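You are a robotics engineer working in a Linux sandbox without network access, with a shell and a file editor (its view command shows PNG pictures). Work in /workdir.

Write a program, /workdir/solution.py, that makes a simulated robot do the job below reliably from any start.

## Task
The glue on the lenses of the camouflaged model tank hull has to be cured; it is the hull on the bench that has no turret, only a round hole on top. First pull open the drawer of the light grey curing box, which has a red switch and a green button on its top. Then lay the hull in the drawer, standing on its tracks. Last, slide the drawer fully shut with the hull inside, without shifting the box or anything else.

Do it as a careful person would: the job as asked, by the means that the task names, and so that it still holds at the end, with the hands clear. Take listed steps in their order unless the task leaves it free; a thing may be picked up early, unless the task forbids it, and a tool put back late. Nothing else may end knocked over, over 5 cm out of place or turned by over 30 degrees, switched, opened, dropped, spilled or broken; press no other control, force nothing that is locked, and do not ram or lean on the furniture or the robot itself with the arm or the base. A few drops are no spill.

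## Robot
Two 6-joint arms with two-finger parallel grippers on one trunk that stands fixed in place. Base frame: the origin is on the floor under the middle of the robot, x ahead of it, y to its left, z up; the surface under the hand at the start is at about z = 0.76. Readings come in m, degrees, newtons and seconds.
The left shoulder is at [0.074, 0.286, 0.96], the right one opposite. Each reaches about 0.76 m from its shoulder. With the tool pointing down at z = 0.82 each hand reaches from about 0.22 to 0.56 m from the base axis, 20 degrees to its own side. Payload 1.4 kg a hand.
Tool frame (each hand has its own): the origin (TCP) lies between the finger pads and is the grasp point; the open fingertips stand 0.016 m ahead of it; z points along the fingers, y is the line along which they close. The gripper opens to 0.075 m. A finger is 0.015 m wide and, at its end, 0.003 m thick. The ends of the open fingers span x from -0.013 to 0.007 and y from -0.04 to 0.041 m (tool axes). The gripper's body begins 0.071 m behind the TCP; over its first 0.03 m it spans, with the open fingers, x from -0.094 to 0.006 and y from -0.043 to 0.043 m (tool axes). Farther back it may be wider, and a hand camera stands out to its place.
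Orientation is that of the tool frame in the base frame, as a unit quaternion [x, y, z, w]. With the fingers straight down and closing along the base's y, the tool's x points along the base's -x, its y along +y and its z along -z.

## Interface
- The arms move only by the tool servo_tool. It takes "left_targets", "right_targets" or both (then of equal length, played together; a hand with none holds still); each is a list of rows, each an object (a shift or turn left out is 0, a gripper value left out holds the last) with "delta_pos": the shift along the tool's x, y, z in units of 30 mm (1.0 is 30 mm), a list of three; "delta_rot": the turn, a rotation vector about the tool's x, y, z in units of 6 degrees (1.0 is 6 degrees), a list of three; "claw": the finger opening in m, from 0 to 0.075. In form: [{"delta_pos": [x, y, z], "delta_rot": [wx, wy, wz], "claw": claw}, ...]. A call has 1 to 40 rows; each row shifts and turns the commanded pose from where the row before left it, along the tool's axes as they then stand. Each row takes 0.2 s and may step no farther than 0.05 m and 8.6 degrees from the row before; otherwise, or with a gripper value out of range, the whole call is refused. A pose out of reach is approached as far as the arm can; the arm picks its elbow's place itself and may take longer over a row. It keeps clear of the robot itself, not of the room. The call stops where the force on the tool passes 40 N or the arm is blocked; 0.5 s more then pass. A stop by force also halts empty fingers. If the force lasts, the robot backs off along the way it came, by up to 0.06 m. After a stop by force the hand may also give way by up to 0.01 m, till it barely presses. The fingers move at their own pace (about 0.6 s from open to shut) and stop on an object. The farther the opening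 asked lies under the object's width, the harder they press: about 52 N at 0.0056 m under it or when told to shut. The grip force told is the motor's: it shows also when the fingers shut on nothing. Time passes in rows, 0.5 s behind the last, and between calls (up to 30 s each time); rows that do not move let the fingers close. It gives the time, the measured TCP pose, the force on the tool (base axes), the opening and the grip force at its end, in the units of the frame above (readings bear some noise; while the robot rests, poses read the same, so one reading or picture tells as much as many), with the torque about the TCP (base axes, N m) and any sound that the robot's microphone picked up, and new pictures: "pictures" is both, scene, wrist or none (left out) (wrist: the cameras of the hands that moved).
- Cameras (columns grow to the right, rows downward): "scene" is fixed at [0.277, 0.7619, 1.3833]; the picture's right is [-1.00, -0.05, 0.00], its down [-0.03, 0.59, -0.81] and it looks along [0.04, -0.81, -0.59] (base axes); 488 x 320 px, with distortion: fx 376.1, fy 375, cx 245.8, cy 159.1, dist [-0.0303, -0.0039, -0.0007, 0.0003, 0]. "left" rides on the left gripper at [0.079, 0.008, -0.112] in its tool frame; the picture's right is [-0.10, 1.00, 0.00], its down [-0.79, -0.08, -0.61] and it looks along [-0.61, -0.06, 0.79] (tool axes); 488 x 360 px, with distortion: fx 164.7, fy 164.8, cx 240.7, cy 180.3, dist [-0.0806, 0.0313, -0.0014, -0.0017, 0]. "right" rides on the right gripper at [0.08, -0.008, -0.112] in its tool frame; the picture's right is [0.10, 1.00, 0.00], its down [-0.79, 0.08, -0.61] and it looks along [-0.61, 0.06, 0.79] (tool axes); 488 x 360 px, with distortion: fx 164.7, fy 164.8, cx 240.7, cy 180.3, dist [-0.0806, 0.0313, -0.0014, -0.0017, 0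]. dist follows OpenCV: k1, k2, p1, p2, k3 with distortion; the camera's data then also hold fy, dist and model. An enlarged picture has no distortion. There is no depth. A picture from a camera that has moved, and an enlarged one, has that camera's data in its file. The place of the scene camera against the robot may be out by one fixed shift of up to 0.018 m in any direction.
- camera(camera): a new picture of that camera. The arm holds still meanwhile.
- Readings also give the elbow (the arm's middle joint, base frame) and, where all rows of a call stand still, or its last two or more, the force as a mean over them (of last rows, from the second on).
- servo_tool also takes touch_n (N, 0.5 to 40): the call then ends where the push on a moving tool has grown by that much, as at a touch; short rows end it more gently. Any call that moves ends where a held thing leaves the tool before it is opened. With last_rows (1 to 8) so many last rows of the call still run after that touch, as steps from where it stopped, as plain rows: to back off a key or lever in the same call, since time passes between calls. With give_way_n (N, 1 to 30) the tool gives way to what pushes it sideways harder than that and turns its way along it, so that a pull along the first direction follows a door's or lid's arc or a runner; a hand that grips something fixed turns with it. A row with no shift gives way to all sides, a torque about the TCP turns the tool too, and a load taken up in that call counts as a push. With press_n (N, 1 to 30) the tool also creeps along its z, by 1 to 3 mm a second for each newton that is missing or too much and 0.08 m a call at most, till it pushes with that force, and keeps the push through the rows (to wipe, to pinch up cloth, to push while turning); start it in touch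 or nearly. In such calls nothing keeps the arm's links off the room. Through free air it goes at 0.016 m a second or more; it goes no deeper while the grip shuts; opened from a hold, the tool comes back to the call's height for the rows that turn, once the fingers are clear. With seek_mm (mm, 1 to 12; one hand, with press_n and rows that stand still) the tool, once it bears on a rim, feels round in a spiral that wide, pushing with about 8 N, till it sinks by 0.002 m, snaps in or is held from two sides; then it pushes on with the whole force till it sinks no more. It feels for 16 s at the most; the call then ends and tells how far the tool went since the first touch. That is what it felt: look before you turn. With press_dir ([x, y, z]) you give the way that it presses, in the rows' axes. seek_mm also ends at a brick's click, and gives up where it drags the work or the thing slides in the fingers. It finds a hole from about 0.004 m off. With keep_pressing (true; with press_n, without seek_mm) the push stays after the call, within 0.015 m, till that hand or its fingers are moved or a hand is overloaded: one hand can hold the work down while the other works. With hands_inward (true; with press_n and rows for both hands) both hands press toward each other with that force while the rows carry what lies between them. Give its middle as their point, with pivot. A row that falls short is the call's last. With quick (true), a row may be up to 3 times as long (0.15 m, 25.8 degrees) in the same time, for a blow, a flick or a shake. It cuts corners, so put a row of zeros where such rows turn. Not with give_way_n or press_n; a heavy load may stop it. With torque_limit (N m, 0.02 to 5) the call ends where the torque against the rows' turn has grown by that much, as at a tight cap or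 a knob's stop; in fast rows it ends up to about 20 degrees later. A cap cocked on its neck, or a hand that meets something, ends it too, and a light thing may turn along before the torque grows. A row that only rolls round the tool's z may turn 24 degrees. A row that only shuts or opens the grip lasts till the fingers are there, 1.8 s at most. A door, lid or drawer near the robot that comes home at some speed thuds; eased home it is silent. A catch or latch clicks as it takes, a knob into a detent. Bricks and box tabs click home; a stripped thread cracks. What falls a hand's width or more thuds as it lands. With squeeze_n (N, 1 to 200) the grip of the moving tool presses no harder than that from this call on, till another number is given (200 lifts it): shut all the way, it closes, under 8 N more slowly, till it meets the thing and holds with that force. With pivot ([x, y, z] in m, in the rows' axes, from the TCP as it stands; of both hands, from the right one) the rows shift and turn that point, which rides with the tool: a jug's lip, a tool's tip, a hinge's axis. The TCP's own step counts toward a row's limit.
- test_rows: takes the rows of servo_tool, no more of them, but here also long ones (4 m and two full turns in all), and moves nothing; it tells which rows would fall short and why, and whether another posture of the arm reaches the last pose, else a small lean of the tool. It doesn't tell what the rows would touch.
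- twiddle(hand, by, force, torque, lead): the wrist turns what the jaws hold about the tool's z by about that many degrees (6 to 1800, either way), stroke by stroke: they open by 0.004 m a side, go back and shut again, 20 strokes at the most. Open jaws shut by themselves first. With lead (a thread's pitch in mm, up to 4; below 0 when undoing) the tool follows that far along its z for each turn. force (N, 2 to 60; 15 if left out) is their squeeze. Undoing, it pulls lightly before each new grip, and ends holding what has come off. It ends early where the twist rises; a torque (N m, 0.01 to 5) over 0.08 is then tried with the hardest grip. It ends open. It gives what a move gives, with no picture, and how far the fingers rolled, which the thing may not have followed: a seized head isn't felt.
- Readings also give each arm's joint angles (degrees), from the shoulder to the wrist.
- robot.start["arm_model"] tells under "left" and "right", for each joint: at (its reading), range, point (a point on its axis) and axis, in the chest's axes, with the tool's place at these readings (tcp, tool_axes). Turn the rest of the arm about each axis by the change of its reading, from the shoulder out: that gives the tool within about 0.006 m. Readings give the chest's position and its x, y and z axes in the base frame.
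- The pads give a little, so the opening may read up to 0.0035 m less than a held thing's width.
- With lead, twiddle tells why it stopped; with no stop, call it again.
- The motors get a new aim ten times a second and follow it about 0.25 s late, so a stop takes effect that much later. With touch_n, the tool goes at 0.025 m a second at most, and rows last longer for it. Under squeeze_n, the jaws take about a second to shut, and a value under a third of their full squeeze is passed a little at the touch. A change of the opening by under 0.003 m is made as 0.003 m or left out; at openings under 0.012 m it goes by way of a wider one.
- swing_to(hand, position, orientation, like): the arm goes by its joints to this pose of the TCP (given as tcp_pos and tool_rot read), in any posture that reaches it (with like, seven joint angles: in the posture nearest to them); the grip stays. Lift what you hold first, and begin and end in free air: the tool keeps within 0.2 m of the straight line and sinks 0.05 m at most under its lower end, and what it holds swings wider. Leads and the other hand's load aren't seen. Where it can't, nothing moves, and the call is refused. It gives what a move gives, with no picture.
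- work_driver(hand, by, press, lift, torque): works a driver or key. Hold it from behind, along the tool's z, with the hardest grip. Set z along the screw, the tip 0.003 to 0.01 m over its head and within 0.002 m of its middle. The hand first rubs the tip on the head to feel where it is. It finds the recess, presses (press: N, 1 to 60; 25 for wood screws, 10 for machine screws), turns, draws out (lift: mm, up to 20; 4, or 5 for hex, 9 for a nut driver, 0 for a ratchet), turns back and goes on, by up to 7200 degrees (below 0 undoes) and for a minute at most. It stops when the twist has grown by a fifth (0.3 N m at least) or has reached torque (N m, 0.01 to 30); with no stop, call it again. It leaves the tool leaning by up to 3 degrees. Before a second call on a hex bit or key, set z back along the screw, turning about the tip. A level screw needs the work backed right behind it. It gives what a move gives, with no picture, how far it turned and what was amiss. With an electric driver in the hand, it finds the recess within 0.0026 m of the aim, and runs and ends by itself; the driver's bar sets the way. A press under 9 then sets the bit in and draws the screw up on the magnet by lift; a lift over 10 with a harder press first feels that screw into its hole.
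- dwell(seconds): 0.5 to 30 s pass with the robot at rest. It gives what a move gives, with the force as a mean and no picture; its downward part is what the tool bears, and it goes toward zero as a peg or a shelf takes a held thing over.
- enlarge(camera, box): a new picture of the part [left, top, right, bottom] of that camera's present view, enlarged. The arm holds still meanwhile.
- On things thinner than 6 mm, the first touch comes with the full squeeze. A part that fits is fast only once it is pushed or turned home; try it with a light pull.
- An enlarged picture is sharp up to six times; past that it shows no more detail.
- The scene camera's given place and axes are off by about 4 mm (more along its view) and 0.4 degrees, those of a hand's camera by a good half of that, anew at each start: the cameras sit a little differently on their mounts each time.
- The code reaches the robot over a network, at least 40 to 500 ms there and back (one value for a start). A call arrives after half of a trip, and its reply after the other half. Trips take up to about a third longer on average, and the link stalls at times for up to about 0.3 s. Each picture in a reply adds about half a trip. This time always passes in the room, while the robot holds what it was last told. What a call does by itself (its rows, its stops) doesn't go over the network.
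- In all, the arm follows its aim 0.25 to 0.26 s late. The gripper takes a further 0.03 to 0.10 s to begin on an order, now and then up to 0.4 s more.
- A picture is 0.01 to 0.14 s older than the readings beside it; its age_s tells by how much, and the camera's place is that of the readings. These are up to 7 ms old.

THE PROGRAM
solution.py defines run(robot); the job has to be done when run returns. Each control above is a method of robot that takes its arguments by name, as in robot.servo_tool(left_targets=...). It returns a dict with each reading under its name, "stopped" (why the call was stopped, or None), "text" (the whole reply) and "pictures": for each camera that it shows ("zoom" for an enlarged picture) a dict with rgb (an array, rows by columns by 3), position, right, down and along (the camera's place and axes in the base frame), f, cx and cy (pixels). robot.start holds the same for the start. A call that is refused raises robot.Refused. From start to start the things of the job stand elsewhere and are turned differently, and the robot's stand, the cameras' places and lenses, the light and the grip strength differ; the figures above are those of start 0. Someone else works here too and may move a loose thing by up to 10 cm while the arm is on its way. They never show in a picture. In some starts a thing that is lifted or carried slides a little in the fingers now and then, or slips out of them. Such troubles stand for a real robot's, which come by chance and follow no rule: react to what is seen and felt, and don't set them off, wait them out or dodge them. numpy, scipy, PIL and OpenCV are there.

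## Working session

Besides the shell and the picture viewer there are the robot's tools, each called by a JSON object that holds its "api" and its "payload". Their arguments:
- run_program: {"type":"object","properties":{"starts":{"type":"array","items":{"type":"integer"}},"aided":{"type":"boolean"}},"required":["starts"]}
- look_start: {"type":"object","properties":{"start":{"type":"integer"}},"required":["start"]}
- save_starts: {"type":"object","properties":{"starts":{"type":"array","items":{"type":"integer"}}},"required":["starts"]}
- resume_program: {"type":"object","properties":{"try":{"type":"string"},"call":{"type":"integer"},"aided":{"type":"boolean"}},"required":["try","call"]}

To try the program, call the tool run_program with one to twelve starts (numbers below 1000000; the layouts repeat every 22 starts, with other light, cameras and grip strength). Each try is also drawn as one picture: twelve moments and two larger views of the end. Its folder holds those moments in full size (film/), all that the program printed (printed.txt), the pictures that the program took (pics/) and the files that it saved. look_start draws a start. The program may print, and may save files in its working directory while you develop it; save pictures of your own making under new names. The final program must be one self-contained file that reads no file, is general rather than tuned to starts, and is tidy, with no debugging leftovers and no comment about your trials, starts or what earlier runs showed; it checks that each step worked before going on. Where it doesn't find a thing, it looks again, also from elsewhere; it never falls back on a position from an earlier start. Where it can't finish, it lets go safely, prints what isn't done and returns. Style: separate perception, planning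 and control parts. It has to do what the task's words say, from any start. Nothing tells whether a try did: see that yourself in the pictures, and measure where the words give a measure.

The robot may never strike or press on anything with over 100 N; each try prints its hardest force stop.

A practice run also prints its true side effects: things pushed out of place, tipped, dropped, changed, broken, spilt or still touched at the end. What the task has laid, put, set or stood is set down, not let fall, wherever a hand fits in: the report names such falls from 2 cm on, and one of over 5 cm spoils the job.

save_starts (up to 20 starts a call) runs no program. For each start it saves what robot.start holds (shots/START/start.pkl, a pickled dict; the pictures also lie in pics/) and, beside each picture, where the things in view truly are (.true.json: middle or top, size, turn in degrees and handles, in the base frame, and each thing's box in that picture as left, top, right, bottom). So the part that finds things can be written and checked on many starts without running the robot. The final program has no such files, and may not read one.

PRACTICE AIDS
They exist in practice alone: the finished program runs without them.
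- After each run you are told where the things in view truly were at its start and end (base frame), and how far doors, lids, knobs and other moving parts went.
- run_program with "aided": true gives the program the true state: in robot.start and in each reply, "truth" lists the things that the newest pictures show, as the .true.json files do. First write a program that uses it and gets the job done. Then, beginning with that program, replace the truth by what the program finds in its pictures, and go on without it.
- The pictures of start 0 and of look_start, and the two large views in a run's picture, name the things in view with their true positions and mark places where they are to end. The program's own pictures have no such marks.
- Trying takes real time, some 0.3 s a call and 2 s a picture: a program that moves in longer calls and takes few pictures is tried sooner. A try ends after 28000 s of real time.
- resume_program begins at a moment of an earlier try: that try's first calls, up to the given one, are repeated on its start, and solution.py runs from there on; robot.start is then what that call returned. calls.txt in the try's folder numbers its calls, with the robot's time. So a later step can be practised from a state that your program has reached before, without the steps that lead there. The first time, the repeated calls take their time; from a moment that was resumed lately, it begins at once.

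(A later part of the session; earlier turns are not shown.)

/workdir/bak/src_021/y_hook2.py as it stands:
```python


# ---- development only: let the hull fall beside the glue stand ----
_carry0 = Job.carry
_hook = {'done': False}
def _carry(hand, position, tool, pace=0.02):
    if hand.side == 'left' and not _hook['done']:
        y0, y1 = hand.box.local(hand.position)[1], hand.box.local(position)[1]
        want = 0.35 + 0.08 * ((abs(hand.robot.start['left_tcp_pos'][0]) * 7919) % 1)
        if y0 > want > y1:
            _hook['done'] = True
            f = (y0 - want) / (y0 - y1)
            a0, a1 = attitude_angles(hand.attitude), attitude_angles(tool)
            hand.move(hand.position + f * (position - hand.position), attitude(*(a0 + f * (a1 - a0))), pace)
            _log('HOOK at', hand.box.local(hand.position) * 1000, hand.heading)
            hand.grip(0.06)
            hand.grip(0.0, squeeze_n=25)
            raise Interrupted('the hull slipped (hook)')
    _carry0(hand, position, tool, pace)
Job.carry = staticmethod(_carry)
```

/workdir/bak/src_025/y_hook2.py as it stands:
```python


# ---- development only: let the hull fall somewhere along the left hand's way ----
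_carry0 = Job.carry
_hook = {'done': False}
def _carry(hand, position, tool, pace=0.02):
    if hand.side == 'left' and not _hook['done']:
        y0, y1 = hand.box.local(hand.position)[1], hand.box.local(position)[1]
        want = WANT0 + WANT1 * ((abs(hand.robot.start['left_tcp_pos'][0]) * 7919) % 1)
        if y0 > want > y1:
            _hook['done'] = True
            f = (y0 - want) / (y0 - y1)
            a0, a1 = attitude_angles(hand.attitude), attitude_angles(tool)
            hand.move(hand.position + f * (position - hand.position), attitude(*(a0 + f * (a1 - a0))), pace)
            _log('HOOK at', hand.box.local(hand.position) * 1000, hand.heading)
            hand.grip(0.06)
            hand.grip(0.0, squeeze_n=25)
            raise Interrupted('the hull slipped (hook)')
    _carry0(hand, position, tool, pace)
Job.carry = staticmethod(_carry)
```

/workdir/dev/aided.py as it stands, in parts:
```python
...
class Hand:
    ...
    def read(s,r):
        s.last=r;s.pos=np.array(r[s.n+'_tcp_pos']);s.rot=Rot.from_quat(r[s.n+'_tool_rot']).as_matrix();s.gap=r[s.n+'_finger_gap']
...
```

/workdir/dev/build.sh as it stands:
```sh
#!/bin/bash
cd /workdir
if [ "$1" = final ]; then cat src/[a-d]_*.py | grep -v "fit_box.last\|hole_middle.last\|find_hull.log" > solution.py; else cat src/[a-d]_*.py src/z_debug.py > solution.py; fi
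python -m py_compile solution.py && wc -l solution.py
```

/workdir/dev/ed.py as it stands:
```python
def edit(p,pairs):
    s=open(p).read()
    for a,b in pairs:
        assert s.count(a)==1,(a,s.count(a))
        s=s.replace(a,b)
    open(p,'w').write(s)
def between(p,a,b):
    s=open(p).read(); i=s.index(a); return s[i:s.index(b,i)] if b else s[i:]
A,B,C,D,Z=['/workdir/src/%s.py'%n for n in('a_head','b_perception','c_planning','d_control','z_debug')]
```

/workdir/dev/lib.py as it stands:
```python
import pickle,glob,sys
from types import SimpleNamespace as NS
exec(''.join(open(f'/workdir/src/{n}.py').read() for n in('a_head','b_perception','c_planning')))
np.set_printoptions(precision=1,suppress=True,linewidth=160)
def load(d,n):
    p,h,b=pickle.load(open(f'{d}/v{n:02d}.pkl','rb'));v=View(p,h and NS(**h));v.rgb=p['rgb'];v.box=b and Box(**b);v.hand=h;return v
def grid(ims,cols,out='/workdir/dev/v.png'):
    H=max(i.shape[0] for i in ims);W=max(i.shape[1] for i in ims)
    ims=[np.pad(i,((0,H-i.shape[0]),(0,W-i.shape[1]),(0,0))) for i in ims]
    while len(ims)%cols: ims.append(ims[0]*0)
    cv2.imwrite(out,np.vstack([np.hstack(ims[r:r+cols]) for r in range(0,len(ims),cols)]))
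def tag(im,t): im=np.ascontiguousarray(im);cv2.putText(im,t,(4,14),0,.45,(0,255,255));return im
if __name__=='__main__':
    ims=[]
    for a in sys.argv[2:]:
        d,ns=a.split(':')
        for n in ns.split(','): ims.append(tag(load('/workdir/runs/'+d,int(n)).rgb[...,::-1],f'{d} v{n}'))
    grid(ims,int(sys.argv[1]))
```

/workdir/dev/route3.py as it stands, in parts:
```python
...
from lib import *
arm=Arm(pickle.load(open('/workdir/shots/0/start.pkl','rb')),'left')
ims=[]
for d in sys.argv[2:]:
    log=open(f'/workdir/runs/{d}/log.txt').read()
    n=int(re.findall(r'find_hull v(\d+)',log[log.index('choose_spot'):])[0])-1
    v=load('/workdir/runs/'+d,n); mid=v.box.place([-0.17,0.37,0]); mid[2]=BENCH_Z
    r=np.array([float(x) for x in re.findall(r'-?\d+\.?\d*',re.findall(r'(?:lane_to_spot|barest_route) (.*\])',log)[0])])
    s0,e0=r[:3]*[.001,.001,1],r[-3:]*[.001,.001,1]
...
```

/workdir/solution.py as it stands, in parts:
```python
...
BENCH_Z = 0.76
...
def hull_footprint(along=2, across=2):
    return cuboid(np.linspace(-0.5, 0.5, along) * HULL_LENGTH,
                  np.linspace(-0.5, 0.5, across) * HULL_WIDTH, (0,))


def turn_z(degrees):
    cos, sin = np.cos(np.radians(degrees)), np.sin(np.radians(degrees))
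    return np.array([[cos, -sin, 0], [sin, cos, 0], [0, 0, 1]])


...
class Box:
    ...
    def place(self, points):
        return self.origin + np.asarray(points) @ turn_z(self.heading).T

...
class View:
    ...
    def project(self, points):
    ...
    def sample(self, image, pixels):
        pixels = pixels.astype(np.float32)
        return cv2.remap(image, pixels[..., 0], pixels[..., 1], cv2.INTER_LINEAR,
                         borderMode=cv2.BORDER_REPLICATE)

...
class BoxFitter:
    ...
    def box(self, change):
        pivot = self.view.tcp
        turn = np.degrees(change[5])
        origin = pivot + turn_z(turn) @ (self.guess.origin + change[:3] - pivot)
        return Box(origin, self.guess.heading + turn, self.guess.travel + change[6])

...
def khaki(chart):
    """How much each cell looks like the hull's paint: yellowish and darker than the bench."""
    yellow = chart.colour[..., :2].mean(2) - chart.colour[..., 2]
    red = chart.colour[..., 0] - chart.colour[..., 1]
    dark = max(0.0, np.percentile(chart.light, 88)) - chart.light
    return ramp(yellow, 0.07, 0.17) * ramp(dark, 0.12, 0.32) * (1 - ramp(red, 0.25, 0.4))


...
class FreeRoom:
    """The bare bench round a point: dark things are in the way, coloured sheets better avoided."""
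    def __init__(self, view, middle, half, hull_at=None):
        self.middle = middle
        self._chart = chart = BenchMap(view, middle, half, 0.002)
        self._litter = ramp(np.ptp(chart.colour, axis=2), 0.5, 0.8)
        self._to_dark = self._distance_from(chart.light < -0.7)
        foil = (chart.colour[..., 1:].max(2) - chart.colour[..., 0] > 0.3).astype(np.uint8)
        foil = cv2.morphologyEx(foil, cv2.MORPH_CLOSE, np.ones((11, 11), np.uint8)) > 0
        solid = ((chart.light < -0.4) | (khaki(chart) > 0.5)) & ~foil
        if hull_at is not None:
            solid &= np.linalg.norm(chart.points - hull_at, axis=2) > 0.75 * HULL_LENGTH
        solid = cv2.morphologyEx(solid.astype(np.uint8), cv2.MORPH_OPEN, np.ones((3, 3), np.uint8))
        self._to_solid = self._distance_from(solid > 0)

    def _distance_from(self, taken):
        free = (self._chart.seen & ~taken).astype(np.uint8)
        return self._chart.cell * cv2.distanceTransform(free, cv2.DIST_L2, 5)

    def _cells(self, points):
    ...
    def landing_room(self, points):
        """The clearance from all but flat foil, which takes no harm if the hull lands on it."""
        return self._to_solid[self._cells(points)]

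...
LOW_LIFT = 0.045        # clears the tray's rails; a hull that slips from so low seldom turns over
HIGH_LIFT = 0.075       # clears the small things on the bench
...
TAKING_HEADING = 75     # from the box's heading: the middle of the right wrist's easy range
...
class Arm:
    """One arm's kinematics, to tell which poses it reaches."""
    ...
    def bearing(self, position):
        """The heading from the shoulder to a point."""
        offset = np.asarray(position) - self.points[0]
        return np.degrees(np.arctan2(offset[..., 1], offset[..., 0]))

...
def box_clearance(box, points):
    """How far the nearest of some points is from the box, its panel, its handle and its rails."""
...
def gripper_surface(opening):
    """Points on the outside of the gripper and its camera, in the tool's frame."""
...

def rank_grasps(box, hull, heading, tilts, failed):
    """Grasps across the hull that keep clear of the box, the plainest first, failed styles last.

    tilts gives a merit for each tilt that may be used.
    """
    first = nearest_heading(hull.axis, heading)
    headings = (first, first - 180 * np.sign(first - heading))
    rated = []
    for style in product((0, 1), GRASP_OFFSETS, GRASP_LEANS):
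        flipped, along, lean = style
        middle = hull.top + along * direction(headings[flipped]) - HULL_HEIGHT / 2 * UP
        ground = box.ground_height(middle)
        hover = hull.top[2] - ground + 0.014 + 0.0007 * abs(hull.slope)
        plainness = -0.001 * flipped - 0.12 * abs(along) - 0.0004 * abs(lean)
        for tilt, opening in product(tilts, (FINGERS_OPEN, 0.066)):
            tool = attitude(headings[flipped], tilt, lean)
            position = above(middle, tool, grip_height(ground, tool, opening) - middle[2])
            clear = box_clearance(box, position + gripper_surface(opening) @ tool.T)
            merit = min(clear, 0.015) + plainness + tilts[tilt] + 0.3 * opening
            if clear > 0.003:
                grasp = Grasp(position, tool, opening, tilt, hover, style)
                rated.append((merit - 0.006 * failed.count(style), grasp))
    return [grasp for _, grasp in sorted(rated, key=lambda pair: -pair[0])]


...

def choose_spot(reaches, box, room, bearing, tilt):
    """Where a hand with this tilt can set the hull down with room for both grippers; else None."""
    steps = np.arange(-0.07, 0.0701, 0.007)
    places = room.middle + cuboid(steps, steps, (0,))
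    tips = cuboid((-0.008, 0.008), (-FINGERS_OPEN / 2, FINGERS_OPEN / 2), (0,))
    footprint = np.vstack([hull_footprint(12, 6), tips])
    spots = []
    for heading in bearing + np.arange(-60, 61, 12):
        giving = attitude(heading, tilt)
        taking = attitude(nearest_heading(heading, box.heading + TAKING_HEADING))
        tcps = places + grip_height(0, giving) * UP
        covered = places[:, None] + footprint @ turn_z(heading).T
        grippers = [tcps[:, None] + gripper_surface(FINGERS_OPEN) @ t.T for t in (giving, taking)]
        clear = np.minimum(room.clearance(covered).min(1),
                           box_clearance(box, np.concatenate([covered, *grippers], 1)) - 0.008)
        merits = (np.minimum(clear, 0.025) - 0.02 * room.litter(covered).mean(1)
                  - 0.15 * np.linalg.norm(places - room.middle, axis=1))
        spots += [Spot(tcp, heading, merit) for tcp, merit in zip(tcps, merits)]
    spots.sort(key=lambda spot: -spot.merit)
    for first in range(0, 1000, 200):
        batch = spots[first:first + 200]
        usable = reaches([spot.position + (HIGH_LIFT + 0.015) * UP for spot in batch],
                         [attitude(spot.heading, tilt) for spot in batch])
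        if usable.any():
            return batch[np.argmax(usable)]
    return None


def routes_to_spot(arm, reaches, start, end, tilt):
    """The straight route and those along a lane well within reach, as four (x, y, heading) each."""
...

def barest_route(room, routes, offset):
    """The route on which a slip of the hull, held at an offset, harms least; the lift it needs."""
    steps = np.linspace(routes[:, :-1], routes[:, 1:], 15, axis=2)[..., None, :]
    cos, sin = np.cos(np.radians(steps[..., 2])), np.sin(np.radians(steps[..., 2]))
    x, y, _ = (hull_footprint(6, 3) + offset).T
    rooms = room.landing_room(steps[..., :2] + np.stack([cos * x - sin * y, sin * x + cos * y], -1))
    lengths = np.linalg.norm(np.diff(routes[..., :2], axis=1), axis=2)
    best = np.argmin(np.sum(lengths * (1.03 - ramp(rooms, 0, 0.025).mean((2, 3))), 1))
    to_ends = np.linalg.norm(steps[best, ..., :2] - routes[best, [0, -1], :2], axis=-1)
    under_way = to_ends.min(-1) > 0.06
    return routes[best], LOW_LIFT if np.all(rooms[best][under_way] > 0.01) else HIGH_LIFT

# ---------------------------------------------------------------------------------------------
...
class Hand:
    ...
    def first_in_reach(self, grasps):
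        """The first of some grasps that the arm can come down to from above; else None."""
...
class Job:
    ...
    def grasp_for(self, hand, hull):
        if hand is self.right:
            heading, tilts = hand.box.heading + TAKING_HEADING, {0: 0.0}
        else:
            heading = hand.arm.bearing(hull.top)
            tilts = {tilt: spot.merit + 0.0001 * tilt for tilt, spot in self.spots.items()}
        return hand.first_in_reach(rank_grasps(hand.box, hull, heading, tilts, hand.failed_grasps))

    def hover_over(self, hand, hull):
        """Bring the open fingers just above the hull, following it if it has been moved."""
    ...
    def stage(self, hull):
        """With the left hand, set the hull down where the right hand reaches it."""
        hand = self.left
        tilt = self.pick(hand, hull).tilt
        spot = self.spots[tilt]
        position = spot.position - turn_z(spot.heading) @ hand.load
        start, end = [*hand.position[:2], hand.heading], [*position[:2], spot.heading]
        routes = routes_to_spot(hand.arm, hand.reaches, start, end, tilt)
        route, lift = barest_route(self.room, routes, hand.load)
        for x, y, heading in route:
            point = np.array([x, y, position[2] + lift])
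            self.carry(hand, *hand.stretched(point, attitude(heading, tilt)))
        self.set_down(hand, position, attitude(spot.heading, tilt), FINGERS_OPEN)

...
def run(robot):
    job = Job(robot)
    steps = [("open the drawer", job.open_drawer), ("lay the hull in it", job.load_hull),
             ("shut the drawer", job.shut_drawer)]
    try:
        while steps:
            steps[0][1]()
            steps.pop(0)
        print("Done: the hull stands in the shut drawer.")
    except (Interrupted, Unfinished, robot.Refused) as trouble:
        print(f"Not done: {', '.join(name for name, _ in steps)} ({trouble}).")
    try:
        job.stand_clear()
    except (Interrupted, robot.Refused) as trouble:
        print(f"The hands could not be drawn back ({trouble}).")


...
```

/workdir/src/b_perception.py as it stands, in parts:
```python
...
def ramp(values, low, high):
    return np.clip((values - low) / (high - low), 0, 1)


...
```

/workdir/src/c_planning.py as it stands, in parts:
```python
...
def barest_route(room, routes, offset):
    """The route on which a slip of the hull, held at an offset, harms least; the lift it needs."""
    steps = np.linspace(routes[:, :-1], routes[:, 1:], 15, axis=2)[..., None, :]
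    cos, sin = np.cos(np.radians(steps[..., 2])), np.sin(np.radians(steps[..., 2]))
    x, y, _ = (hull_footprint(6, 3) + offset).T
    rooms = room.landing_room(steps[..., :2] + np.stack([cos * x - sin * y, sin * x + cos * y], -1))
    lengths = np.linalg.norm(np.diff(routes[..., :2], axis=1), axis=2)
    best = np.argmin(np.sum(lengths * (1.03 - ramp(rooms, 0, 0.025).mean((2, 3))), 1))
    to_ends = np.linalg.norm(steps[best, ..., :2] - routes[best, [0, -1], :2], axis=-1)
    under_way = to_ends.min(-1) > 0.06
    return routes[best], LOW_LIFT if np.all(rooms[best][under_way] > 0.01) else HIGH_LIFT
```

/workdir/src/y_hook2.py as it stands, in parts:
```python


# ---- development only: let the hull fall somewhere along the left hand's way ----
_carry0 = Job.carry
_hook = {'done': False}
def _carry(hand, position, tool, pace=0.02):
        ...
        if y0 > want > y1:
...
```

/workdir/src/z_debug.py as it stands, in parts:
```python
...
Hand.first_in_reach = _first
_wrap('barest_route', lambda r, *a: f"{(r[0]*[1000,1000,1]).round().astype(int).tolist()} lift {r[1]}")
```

```bash
cd /workdir && python - <<'EOF'
import sys; sys.path.insert(0,'dev')
from ed import *
edit(C,[
('''def rank_grasps(box, hull, heading, tilts, failed):
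    """Grasps across the hull that keep clear of the box, the plainest first, failed styles last.

    tilts gives a merit for each tilt that may be used.
    """
''','''def rank_grasps(box, hull, heading, tilts, failed, room=None):
    """Grasps across the hull that keep clear of the box, the plainest first, failed styles last.

    tilts gives a merit for each tilt that may be used; room, what else lies near the fingers.
    """
'''),
('''            clear = box_clearance(box, position + gripper_surface(opening) @ tool.T)
            merit = min(clear, 0.015) + plainness + tilts[tilt] + 0.3 * opening
''','''            gripper = position + gripper_surface(opening) @ tool.T
            clear = box_clearance(box, gripper)
            merit = min(clear, 0.015) + plainness + tilts[tilt] + 0.3 * opening
            if room is not None:
                merit += min(room.landing_room(gripper[gripper[:, 2] < hull.top[2]]).min(), 0.008)
'''),
('''    """The route on which a slip of the hull, held at an offset, harms least; the lift it needs."""
''','''    """The route on which a slip of the hull, held at an offset, harms least; each stop's lift."""
'''),
('''    under_way = to_ends.min(-1) > 0.06
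    return routes[best], LOW_LIFT if np.all(rooms[best][under_way] > 0.01) else HIGH_LIFT
''','''    crowded_legs = np.any((to_ends.min(-1) > 0.06) & (rooms[best].min(-1) < 0.01), axis=1)
    return routes[best], np.where(np.convolve(crowded_legs, [1, 1]), HIGH_LIFT, LOW_LIFT)
'''),
])
edit(D,[
('''        if hand is self.right:
            heading, tilts = hand.box.heading + TAKING_HEADING, {0: 0.0}
        else:
            heading = hand.arm.bearing(hull.top)
            tilts = {tilt: spot.merit + 0.0001 * tilt for tilt, spot in self.spots.items()}
        return hand.first_in_reach(rank_grasps(hand.box, hull, heading, tilts, hand.failed_grasps))
''','''        if hand is self.right:
            heading, tilts, room = hand.box.heading + TAKING_HEADING, {0: 0.0}, None
        else:
            heading, room = hand.arm.bearing(hull.top), self.room
            tilts = {tilt: spot.merit + 0.0001 * tilt for tilt, spot in self.spots.items()}
        grasps = rank_grasps(hand.box, hull, heading, tilts, hand.failed_grasps, room)
        return hand.first_in_reach(grasps)
'''),
('''        route, lift = barest_route(self.room, routes, hand.load)
        for x, y, heading in route:
''','''        for (x, y, heading), lift in zip(*barest_route(self.room, routes, hand.load)):
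'''),
('''    except (Interrupted, Unfinished, robot.Refused) as trouble:
        print(f"Not done''','''    except Exception as trouble:    # whatever went wrong, the hands are to let go safely
        print(f"Not done'''),
])
EOF
sed -i 's/lift {r\[1\]}")/lift {r[1]*1000}")/' src/z_debug.py
dev/build.sh && cat src/y_hook2.py >> solution.py && echo "WANT0, WANT1 = 0.25, 0.22" >> solution.py && python -m py_compile solution.py && awk 'length>100{print FILENAME": "FNR}' src/[a-d]_*.py; cd dev && python route3.py 3 023_start1006 023_start1007 024_start1016 024_start1019 | grep start
```

```text
1406 solution.py
src/b_perception.py: 360
023_start1006 [[340, 360, 2], [521, 183, -69], [521, 29, -85], [301, -82, -116]] [0. 0. 0. 0.]
023_start1007 [[452, 332, -72], [433, 219, -67], [433, -52, -98], [393, -120, -2]] [0.1 0.1 0.1 0. ]
024_start1016 [[399, 301, -91], [445, 16, -91], [445, -72, -99], [405, -138, -111]] [0.1 0.1 0.  0. ]
024_start1019 [[503, 268, -77], [584, 233, -7], [584, 74, -23], [414, -85, -105]] [0.  0.1 0.1 0.1]
```

{"api": "run_program", "payload": {"starts": [1016,1029]}}

```text
start 1016: the program ran to its end; ended at 253 s after 183 calls; force stops 0; side effects: chip tipped; picture: runs/027_start1016/film.png
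truly, at the start (base frame, m): curing box drawer middle [0.649, -0.28, 0.782], slid to 0.0 (shut 0.0, open 0.15); model tank hull middle [0.405, 0.294, 0.771], turned 174.0 degrees; black tweezers leaf middle [0.372, 0.02, 0.764], turned to -0.0 degrees (shut 0.0, open 2.0); black tweezers middle [0.377, 0.028, 0.764], turned 82.0 degrees; taped glue stand middle [0.477, 0.111, 0.779], turned -97.0 degrees; holographic foil sheet middle [0.495, 0.009, 0.76], its own corners [[0.432, 0.035, 0.76], [0.449, -0.042, 0.765], [0.558, -0.018, 0.76], [0.541, 0.06, 0.76]], 100% lying open; used foil sheet middle [0.51, -0.062, 0.76], its own corners [[0.459, -0.043, 0.76], [0.473, -0.101, 0.76], [0.56, -0.081, 0.76], [0.547, -0.022, 0.76]], 100% lying open; small parts tin middle [0.53, 0.084, 0.769], turned -90.0 degrees; curing box cord middle [0.517, -0.474, 0.775]; curing box power switch middle [0.645, -0.215, 0.866], turned to 8.0 degrees (shut 8.0, open -8.0); curing box start button middle [0.645, -0.34, 0.867], slid to -0.0 (shut 0.0, open 0.004); foil snippet middle [0.565, 0.138, 0.76], its own corners [[0.555, 0.142, 0.76], [0.557, 0.13, 0.76], [0.575, 0.134, 0.76], [0.573, 0.146, 0.76]], 100% lying open; foil snippet middle [0.566, 0.158, 0.76], its own corners [[0.558, 0.167, 0.76], [0.556, 0.151, 0.76], [0.574, 0.149, 0.76], [0.576, 0.165, 0.76]], 100% lying open; foil offcut middle [0.608, 0.151, 0.76], its own corners [[0.58, 0.191, 0.76], [0.589, 0.107, 0.76], [0.633, 0.111, 0.76], [0.635, 0.197, 0.76]], 100% lying open; curing box middle [0.7, -0.28, 0.812], turned -90.0 degrees; outlet box switch middle [0.4, -0.645, 0.801], turned to -8.0 degrees (shut 8.0, open -8.0)
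truly, at the end (base frame, m): curing box drawer middle [0.649, -0.28, 0.782], slid to 0.0 (shut 0.0, open 0.15); model tank hull middle [0.671, -0.282, 0.783], turned -179.0 degrees; curing box cord middle [0.517, -0.474, 0.775]; curing box start button middle [0.645, -0.34, 0.867], slid to -0.0 (shut 0.0, open 0.004); taped glue stand middle [0.477, 0.111, 0.779], turned -97.0 degrees; model stowage box middle [0.555, 0.18, 0.761], turned 20.0 degrees; curing box power switch middle [0.645, -0.215, 0.866], turned to 8.0 degrees (shut 8.0, open -8.0); outlet box switch middle [0.4, -0.645, 0.801], turned to -8.0 degrees (shut 8.0, open -8.0); model road wheel middle [0.366, -0.068, 0.762], turned 50.0 degrees; model road wheel middle [0.38, -0.066, 0.762], turned 22.0 degrees; model road wheel middle [0.526, 0.122, 0.762], turned -69.0 degrees; foil snippet middle [0.566, 0.158, 0.76], its own corners [[0.558, 0.167, 0.76], [0.556, 0.151, 0.76], [0.574, 0.149, 0.76], [0.576, 0.165, 0.76]], 100% lying open; curing box plug middle [0.485, -0.645, 0.812], turned 180.0 degrees; fume fan cord middle [0.615, -0.507, 0.779]; foil snippet middle [0.565, 0.138, 0.76], its own corners [[0.555, 0.142, 0.76], [0.557, 0.13, 0.76], [0.575, 0.134, 0.76], [0.573, 0.146, 0.76]], 100% lying open; small parts tin middle [0.53, 0.084, 0.769], turned -90.0 degrees
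truly, parts that move: curing box drawer slides from 0 (shut) to 150 (open) mm: 0 at the start, 0 to 144.1 on the way, 0 at the end; black tweezers leaf turns from 0 (shut) to 2 (open) degrees: -0 at the start, -0 to -0 on the way, -0 at the end; curing box power switch turns from 8 (shut) to -8 (open) degrees: 8 at the start, 8 to 8 on the way, 8 at the end; curing box start button slides from 0 (shut) to 4 (open) mm: -0 at the start, -0 to -0 on the way, -0 at the end; outlet box switch turns from 8 (shut) to -8 (open) degrees: -8 at the start, -8 to -8 on the way, -8 at the end; fume fan switch turns from 8 (shut) to -8 (open) degrees: 8 at the start, 8 to 8 on the way, 8 at the end; fan rotor turns from 0 (shut) to 360 (open) degrees: 0 at the start, 0 to 0 on the way, 0 at the end; top bench pedestal drawer slides from 0 (shut) to 455 (open) mm: 0 at the start, 0 to 0 on the way, 0 at the end
Moving the hull: the hull slipped (hook).
Moving the hull: the fingers met something on their way down.
Moving the hull: the fingers met something on their way down.
Done: the hull stands in the shut drawer.

start 1029: the program ran to its end; ended at 238 s after 182 calls; force stops 0; side effects: tweezers tipped; tweezers was pushed out of place; picture: runs/027_start1029/film.png
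truly, at the start (base frame, m): curing box drawer middle [0.649, -0.28, 0.782], slid to 0.0 (shut 0.0, open 0.15); model tank hull middle [0.46, 0.332, 0.771], turned 19.0 degrees; black tweezers leaf middle [0.372, 0.02, 0.764], turned to -0.0 degrees (shut 0.0, open 2.0); black tweezers middle [0.377, 0.028, 0.764], turned 82.0 degrees; taped glue stand middle [0.477, 0.111, 0.779], turned -97.0 degrees; holographic foil sheet middle [0.495, 0.009, 0.76], its own corners [[0.432, 0.035, 0.76], [0.449, -0.042, 0.765], [0.558, -0.018, 0.76], [0.541, 0.06, 0.76]], 100% lying open; small parts tin middle [0.53, 0.084, 0.769], turned -90.0 degrees; curing box cord middle [0.517, -0.474, 0.775]; curing box start button middle [0.645, -0.34, 0.867], slid to -0.0 (shut 0.0, open 0.004); used foil sheet middle [0.51, -0.062, 0.76], its own corners [[0.459, -0.043, 0.76], [0.473, -0.101, 0.76], [0.56, -0.081, 0.76], [0.547, -0.022, 0.76]], 100% lying open; curing box middle [0.7, -0.28, 0.812], turned -90.0 degrees; foil offcut middle [0.608, 0.151, 0.76], its own corners [[0.58, 0.191, 0.76], [0.589, 0.107, 0.76], [0.633, 0.111, 0.76], [0.635, 0.197, 0.76]], 100% lying open; fume fan cord middle [0.615, -0.507, 0.779]; outlet box switch middle [0.4, -0.645, 0.801], turned to -8.0 degrees (shut 8.0, open -8.0); curing box plug middle [0.485, -0.645, 0.812], turned 180.0 degrees
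truly, at the end (base frame, m): curing box drawer middle [0.649, -0.28, 0.782], slid to 0.0 (shut 0.0, open 0.15); model tank hull middle [0.672, -0.276, 0.783], turned 2.0 degrees; curing box cord middle [0.517, -0.474, 0.775]; nearly empty bag of model parts middle [0.475, 0.504, 0.765]; curing box start button middle [0.645, -0.34, 0.867], slid to -0.0 (shut 0.0, open 0.004); glue needle middle [0.479, 0.109, 0.795], turned -90.0 degrees; taped glue stand middle [0.477, 0.111, 0.779], turned -97.0 degrees; show case hood middle [0.47, 0.62, 0.794], turned -93.0 degrees; outlet box switch middle [0.4, -0.645, 0.801], turned to -8.0 degrees (shut 8.0, open -8.0); curing box power switch middle [0.645, -0.215, 0.866], turned to 8.0 degrees (shut 8.0, open -8.0); model road wheel middle [0.366, -0.068, 0.762], turned 50.0 degrees; model road wheel middle [0.38, -0.066, 0.762], turned 22.0 degrees; curing box plug middle [0.485, -0.645, 0.812], turned 180.0 degrees; rolled tape scrap middle [0.512, 0.116, 0.762], turned 7.0 degrees; model road wheel middle [0.526, 0.122, 0.762], turned -69.0 degrees; show case middle [0.47, 0.62, 0.766], turned -93.0 degrees
truly, parts that move: curing box drawer slides from 0 (shut) to 150 (open) mm: 0 at the start, 0 to 146.8 on the way, 0 at the end; black tweezers leaf turns from 0 (shut) to 2 (open) degrees: -0 at the start, -0 to -0 on the way, -0 at the end; curing box start button slides from 0 (shut) to 4 (open) mm: -0 at the start, -0 to -0 on the way, -0 at the end; outlet box switch turns from 8 (shut) to -8 (open) degrees: -8 at the start, -8 to -8 on the way, -8 at the end; curing box power switch turns from 8 (shut) to -8 (open) degrees: 8 at the start, 8 to 8 on the way, 8 at the end; fume fan switch turns from 8 (shut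) to -8 (open) degrees: 8 at the start, 8 to 8 on the way, 8 at the end; fan rotor turns from 0 (shut) to 360 (open) degrees: 0 at the start, 0 to 0 on the way, 0 at the end; top bench pedestal drawer slides from 0 (shut) to 455 (open) mm: 0 at the start, 0 to 0 on the way, 0 at the end
Moving the hull: the hull slipped (hook).
Moving the hull: the right hand stopped: stopped in row 1 (right hand): the held thing left the tool; the commanded pose is now the measured one.
Done: the hull stands in the shut drawer.
```

```bash
cd /workdir/dev && grep -h "HOOK\|barest" ../runs/027_*/log.txt; cat > route4.py <<'EOF'
import sys,re,time,inspect; sys.path.insert(0,'/workdir/dev')
from lib import *
import solution as S
arm=Arm(pickle.load(open('/workdir/shots/0/start.pkl','rb')),'left')
ims=[]
src=inspect.getsource(S).split('def barest_route')[1].split('\n\n\n')[0]
def variant(w):
    g=dict(vars(S)); exec('def barest_route'+src.replace('0, 0.025','0, %f'%w),g); return g['barest_route']
cols={0.025:(0,160,0),0.045:(255,0,255),0.07:(0,200,255)}
for d in sys.argv[2:]:
    log=open(f'/workdir/runs/{d}/log.txt').read()
    n=int(re.findall(r'find_hull v(\d+)',log[log.index('choose_spot'):])[0])-1
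    v=load('/workdir/runs/'+d,n); mid=v.box.place([-0.17,0.37,0]); mid[2]=BENCH_Z
    r=np.array([float(x) for x in re.findall(r'-?\d+\.?\d*',re.findall(r'barest_route (.*?\]\])',log)[0])])
    s0,e0=r[:3]*[.001,.001,1],r[-3:]*[.001,.001,1]
    room=FreeRoom(v,mid,0.28,np.append(s0[:2],BENCH_Z)); ch=room._chart
    f=turn_z(arm.bearing(v.tcp)); skew=f.T@v.hand['tilt']@f
    def reaches(ps,ts): return arm.reaches(ps,[(turn_z(arm.bearing(p))@skew@turn_z(arm.bearing(p)).T).T@t for p,t in zip(ps,ts)])
    im=(v.sample(np.ascontiguousarray(v.rgb[...,::-1]),v.project(ch.points))*ch.seen[...,None]).astype(np.uint8)
    im[(room._to_solid==0)&ch.seen]=(0,0,200); im=np.ascontiguousarray(im)
    routes=routes_to_spot(arm,reaches,s0,e0,26)
    for w,col in cols.items():
        pts,lift=variant(w)(room,routes,np.zeros(3)); print(d,w,(pts*[1000,1000,1]).round().astype(int).tolist(),lift*1000)
        if w!=0.045: continue
        for a,b in zip(pts,pts[1:]):
            for k,q in enumerate(np.linspace(a,b,4)):
                c=(np.append(q[:2],0)+hull_footprint()@turn_z(q[2]).T-ch.points[0,0])/ch.cell
                cv2.polylines(im,[c[[0,1,3,2]][:,1::-1].astype(np.int32)],True,col)
    ims.append(tag(np.ascontiguousarray(im[::-1,::-1]),d))
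grid(ims,int(sys.argv[1]))
EOF
cd /workdir && dev/build.sh && cd dev && python route4.py 4 027_start1016 027_start1029 025_start1029 025_start1038 025_start1031 025_start1041 025_start1037 025_start1030
```

```text
    barest_route [[400, 302, -89], [441, 18, -92], [441, -70, -99], [411, -136, -111]] lift [75. 75. 75. 45.]
HOOK at [-261.7  420.5   87.7] -90.95962548130927
    barest_route [[414, 152, -84], [455, 0, -67], [455, -83, -74], [415, -125, -111]] lift [75. 75. 45. 45.]
    barest_route [[457, 321, -70], [433, 211, -68], [433, -52, -98], [413, -118, -109]] lift [75. 75. 75. 45.]
HOOK at [-262.8  351.    98.5] -84.48674879670438
    barest_route [[402, 89, -110], [456, 39, -33], [456, -21, -39], [416, -111, -109]] lift [45. 45. 45. 45.]
1406 solution.py
027_start1016 0.025 [[400, 302, -89], [441, 17, -92], [441, -70, -99], [411, -136, -111]] [75. 75. 75. 45.]
027_start1016 0.045 [[400, 302, -89], [611, 192, -11], [611, 61, -23], [411, -136, -111]] [75. 75. 75. 75.]
027_start1016 0.07 [[400, 302, -89], [581, 192, -12], [581, 17, -28], [411, -136, -111]] [75. 75. 75. 75.]
027_start1029 0.025 [[457, 321, -70], [433, 211, -68], [433, -52, -98], [413, -118, -109]] [75. 75. 75. 45.]
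027_start1029 0.045 [[457, 321, -70], [573, 211, -10], [573, 36, -27], [413, -118, -109]] [45. 75. 75. 75.]
027_start1029 0.07 [[457, 321, -70], [573, 211, -10], [573, 36, -27], [413, -118, -109]] [45. 75. 75. 75.]
025_start1029 0.025 [[397, 283, -54], [444, 0, -93], [444, -37, -96], [424, -94, -109]] [75. 75. 45. 45.]
025_start1029 0.045 [[397, 283, -54], [454, 0, -92], [454, -37, -96], [424, -94, -109]] [75. 75. 45. 45.]
025_start1029 0.07 [[397, 283, -54], [464, 0, -92], [464, -37, -95], [424, -94, -109]] [75. 75. 45. 45.]
025_start1038 0.025 [[400, 294, 84], [608, 188, -12], [608, 60, -24], [408, -132, -111]] [45. 75. 75. 75.]
025_start1038 0.045 [[400, 294, 84], [588, 188, -12], [588, 17, -28], [408, -132, -111]] [45. 75. 75. 75.]
025_start1038 0.07 [[400, 294, 84], [588, 188, -12], [588, 17, -28], [408, -132, -111]] [45. 75. 75. 75.]
025_start1031 0.025 [[482, 320, 12], [418, 231, -66], [418, 178, -74], [428, -36, -105]] [75. 75. 75. 75.]
025_start1031 0.045 [[482, 320, 12], [588, 231, -7], [588, 89, -22], [428, -36, -105]] [45. 75. 75. 75.]
025_start1031 0.07 [[482, 320, 12], [568, 284, -2], [568, 53, -26], [428, -36, -105]] [45. 75. 75. 75.]
025_start1041 0.025 [[503, 269, -75], [586, 235, -7], [586, 80, -23], [416, -74, -105]] [45. 75. 75. 75.]
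025_start1041 0.045 [[503, 269, -75], [586, 235, -7], [586, 80, -23], [416, -74, -105]] [45. 75. 75. 75.]
025_start1041 0.07 [[503, 269, -75], [566, 235, -7], [566, 46, -27], [416, -74, -105]] [45. 75. 75. 45.]
025_start1037 0.025 [[455, 356, 90], [522, 203, -67], [522, 70, -82], [312, -26, -112]] [45. 45. 45. 45.]
025_start1037 0.045 [[455, 356, 90], [512, 260, -60], [512, 70, -82], [312, -26, -112]] [45. 75. 75. 45.]
025_start1037 0.07 [[455, 356, 90], [512, 260, -60], [512, 70, -82], [312, -26, -112]] [45. 75. 75. 45.]
025_start1030 0.025 [[535, 395, -45], [588, 169, -69], [588, 128, -73], [378, -15, -106]] [45. 45. 75. 75.]
025_start1030 0.045 [[535, 395, -45], [568, 292, -56], [568, 88, -78], [378, -15, -106]] [45. 75. 75. 45.]
025_start1030 0.07 [[535, 395, -45], [568, 292, -56], [568, 88, -78], [378, -15, -106]] [45. 75. 75. 45.]
```

View /workdir/dev/v.png

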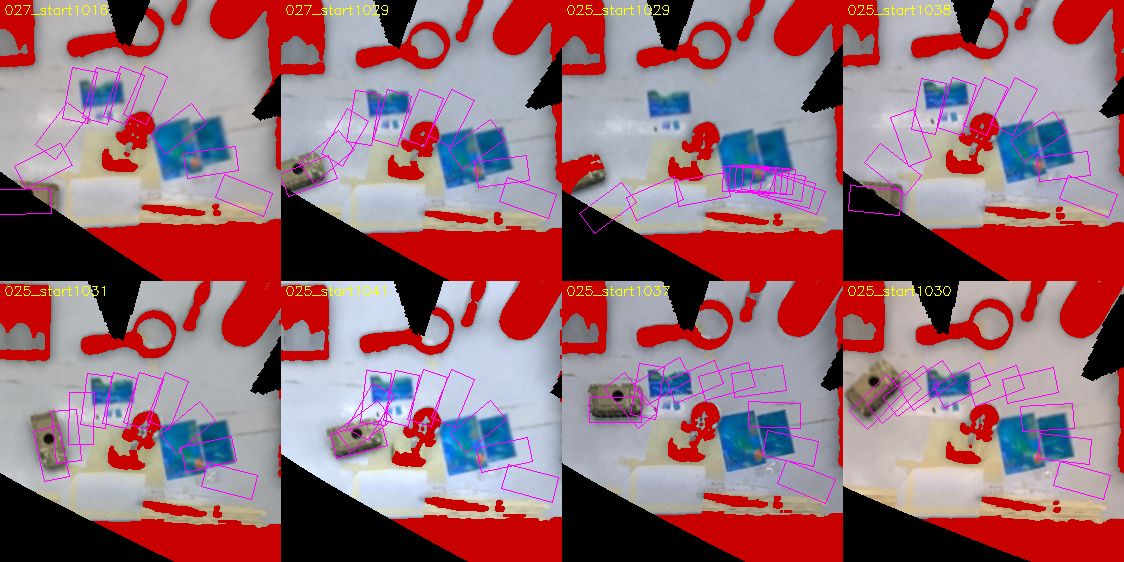

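```bash
cd /workdir/dev && python - <<'EOF'
s=open('route4.py').read()
s=s.replace("src.replace('0, 0.025','0, %f'%w)","src.replace('ramp(rooms, 0, 0.025)',w)")
s=s.replace("cols={0.025:(0,160,0),0.045:(255,0,255),0.07:(0,200,255)}","cols={'ramp(rooms, 0, 0.035)':(0,160,0),'np.sqrt(ramp(rooms, 0, 0.05))':(255,0,255),'np.sqrt(ramp(rooms, 0, 0.07))':(0,200,255)}")
s=s.replace("if w!=0.045: continue","if col!=(255,0,255): continue")
open('route4.py','w').write(s)
EOF
python route4.py 4 027_start1016 027_start1029 025_start1038 025_start1031 025_start1041 025_start1037 025_start1030 025_start1028 025_start1032 | sed 's/np.sqrt/sq/; s/ramp(rooms, 0,//'
```

```text
027_start1016  0.035) [[400, 302, -89], [611, 192, -11], [611, 61, -23], [411, -136, -111]] [75. 75. 75. 75.]
027_start1016 sq( 0.05)) [[400, 302, -89], [611, 192, -11], [611, 61, -23], [411, -136, -111]] [75. 75. 75. 75.]
027_start1016 sq( 0.07)) [[400, 302, -89], [581, 192, -12], [581, 17, -28], [411, -136, -111]] [75. 75. 75. 75.]
027_start1029  0.035) [[457, 321, -70], [593, 145, -16], [593, 80, -22], [413, -118, -109]] [45. 75. 75. 75.]
027_start1029 sq( 0.05)) [[457, 321, -70], [583, 211, -40], [583, 80, -53], [413, -118, -109]] [45. 75. 75. 75.]
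027_start1029 sq( 0.07)) [[457, 321, -70], [583, 211, -40], [583, 80, -53], [413, -118, -109]] [45. 75. 75. 75.]
025_start1038  0.035) [[400, 294, 84], [598, 188, -42], [598, 60, -54], [408, -132, -111]] [45. 75. 75. 75.]
025_start1038 sq( 0.05)) [[400, 294, 84], [598, 188, -42], [598, 60, -54], [408, -132, -111]] [45. 75. 75. 75.]
025_start1038 sq( 0.07)) [[400, 294, 84], [588, 188, -12], [588, 17, -28], [408, -132, -111]] [45. 75. 75. 75.]
025_start1031  0.035) [[482, 320, 12], [588, 231, -7], [588, 89, -22], [428, -36, -105]] [45. 75. 75. 75.]
025_start1031 sq( 0.05)) [[482, 320, 12], [588, 231, -7], [588, 89, -22], [428, -36, -105]] [45. 75. 75. 75.]
025_start1031 sq( 0.07)) [[482, 320, 12], [588, 231, -7], [588, 89, -22], [428, -36, -105]] [45. 75. 75. 75.]
025_start1041  0.035) [[503, 269, -75], [586, 235, -7], [586, 80, -23], [416, -74, -105]] [45. 75. 75. 75.]
025_start1041 sq( 0.05)) [[503, 269, -75], [586, 235, -7], [586, 80, -23], [416, -74, -105]] [45. 75. 75. 75.]
025_start1041 sq( 0.07)) [[503, 269, -75], [586, 235, -7], [586, 80, -23], [416, -74, -105]] [45. 75. 75. 75.]
025_start1037  0.035) [[455, 356, 90], [522, 203, -67], [522, 70, -82], [312, -26, -112]] [45. 45. 45. 45.]
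025_start1037 sq( 0.05)) [[455, 356, 90], [512, 260, -60], [512, 70, -82], [312, -26, -112]] [45. 75. 75. 45.]
025_start1037 sq( 0.07)) [[455, 356, 90], [512, 260, -60], [512, 70, -82], [312, -26, -112]] [45. 75. 75. 45.]
025_start1030  0.035) [[535, 395, -45], [568, 292, -56], [568, 88, -78], [378, -15, -106]] [45. 75. 75. 45.]
025_start1030 sq( 0.05)) [[535, 395, -45], [568, 231, -63], [568, 88, -78], [378, -15, -106]] [45. 75. 75. 45.]
025_start1030 sq( 0.07)) [[535, 395, -45], [568, 231, -63], [568, 88, -78], [378, -15, -106]] [45. 75. 75. 45.]
025_start1028  0.035) [[337, 356, 2], [517, 183, -69], [517, 31, -85], [307, -77, -105]] [45. 45. 45. 45.]
025_start1028 sq( 0.05)) [[337, 356, 2], [517, 183, -69], [517, 31, -85], [307, -77, -105]] [45. 45. 45. 45.]
025_start1028 sq( 0.07)) [[337, 356, 2], [517, 183, -69], [517, 31, -85], [307, -77, -105]] [45. 45. 45. 45.]
025_start1032  0.035) [[455, 382, -38], [514, 226, -64], [514, 90, -80], [314, -8, -111]] [45. 75. 75. 45.]
025_start1032 sq( 0.05)) [[455, 382, -38], [514, 226, -64], [514, 90, -80], [314, -8, -111]] [45. 75. 75. 45.]
025_start1032 sq( 0.07)) [[455, 382, -38], [514, 226, -64], [514, 90, -80], [314, -8, -111]] [45. 75. 75. 45.]
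```

```bash
cd /workdir && python - <<'EOF'
import sys; sys.path.insert(0,'dev')
from ed import *
edit(B,[
('''        self._to_dark = self._distance_from(chart.light < -0.7)
''','''        self._to_dark = self._distance_from((chart.light < -0.7) | ~chart.seen)
'''),
('''        solid = ((chart.light < -0.4) | (khaki(chart) > 0.5)) & ~foil
''','''        solid = ((chart.light < -0.4) | (khaki(chart) > 0.5)) & ~foil | ~chart.seen
'''),
('''        free = (self._chart.seen & ~taken).astype(np.uint8)
        return self._chart.cell * cv2.distanceTransform(free, cv2.DIST_L2, 5)
''','''        return self._chart.cell * cv2.distanceTransform((~taken).astype(np.uint8), cv2.DIST_L2, 5)
'''),
])
edit(C,[
('ramp(rooms, 0, 0.025)','ramp(rooms, 0, 0.035)'),
('''    to_ends = np.linalg.norm(steps[best, ..., :2] - routes[best, [0, -1], :2], axis=-1)
    crowded_legs = np.any((to_ends.min(-1) > 0.06) & (rooms[best].min(-1) < 0.01), axis=1)
''','''    under_way = np.linalg.norm(steps[best, ..., :2] - routes[best, -1, :2], axis=-1) > 0.06
    crowded_legs = np.any(under_way & (rooms[best] < 0.01), axis=(1, 2))
'''),
])
EOF
dev/build.sh && cd dev && sed -i "s/src.replace('ramp(rooms, 0, 0.025)',w)/src/; s/^cols=.*/cols={'':(255,0,255)}/" route4.py && python route4.py 4 027_start1016 027_start1029 025_start1038 025_start1031 025_start1041 025_start1037 025_start1030 025_start1028 025_start1032; cd .. && cat src/y_hook2.py >> solution.py && echo "WANT0, WANT1 = 0.28, 0.2" >> solution.py && python -m py_compile solution.py
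```

```text
1405 solution.py
027_start1016  [[400, 302, -89], [451, -27, -95], [451, -70, -98], [411, -136, -111]] [75. 75. 45. 45.]
027_start1029  [[457, 321, -70], [593, 145, -16], [593, 80, -22], [413, -118, -109]] [45. 75. 75. 75.]
025_start1038  [[400, 294, 84], [598, 188, -42], [598, 60, -54], [408, -132, -111]] [45. 75. 75. 75.]
025_start1031  [[482, 320, 12], [588, 231, -7], [588, 89, -22], [428, -36, -105]] [45. 75. 75. 75.]
025_start1041  [[503, 269, -75], [586, 235, -7], [586, 80, -23], [416, -74, -105]] [45. 75. 75. 75.]
025_start1037  [[455, 356, 90], [522, 203, -67], [522, 70, -82], [312, -26, -112]] [45. 45. 45. 45.]
025_start1030  [[535, 395, -45], [568, 292, -56], [568, 88, -78], [378, -15, -106]] [45. 75. 75. 45.]
025_start1028  [[337, 356, 2], [517, 183, -69], [517, 31, -85], [307, -77, -105]] [45. 45. 45. 45.]
025_start1032  [[455, 382, -38], [514, 226, -64], [514, 90, -80], [314, -8, -111]] [45. 75. 75. 45.]
```

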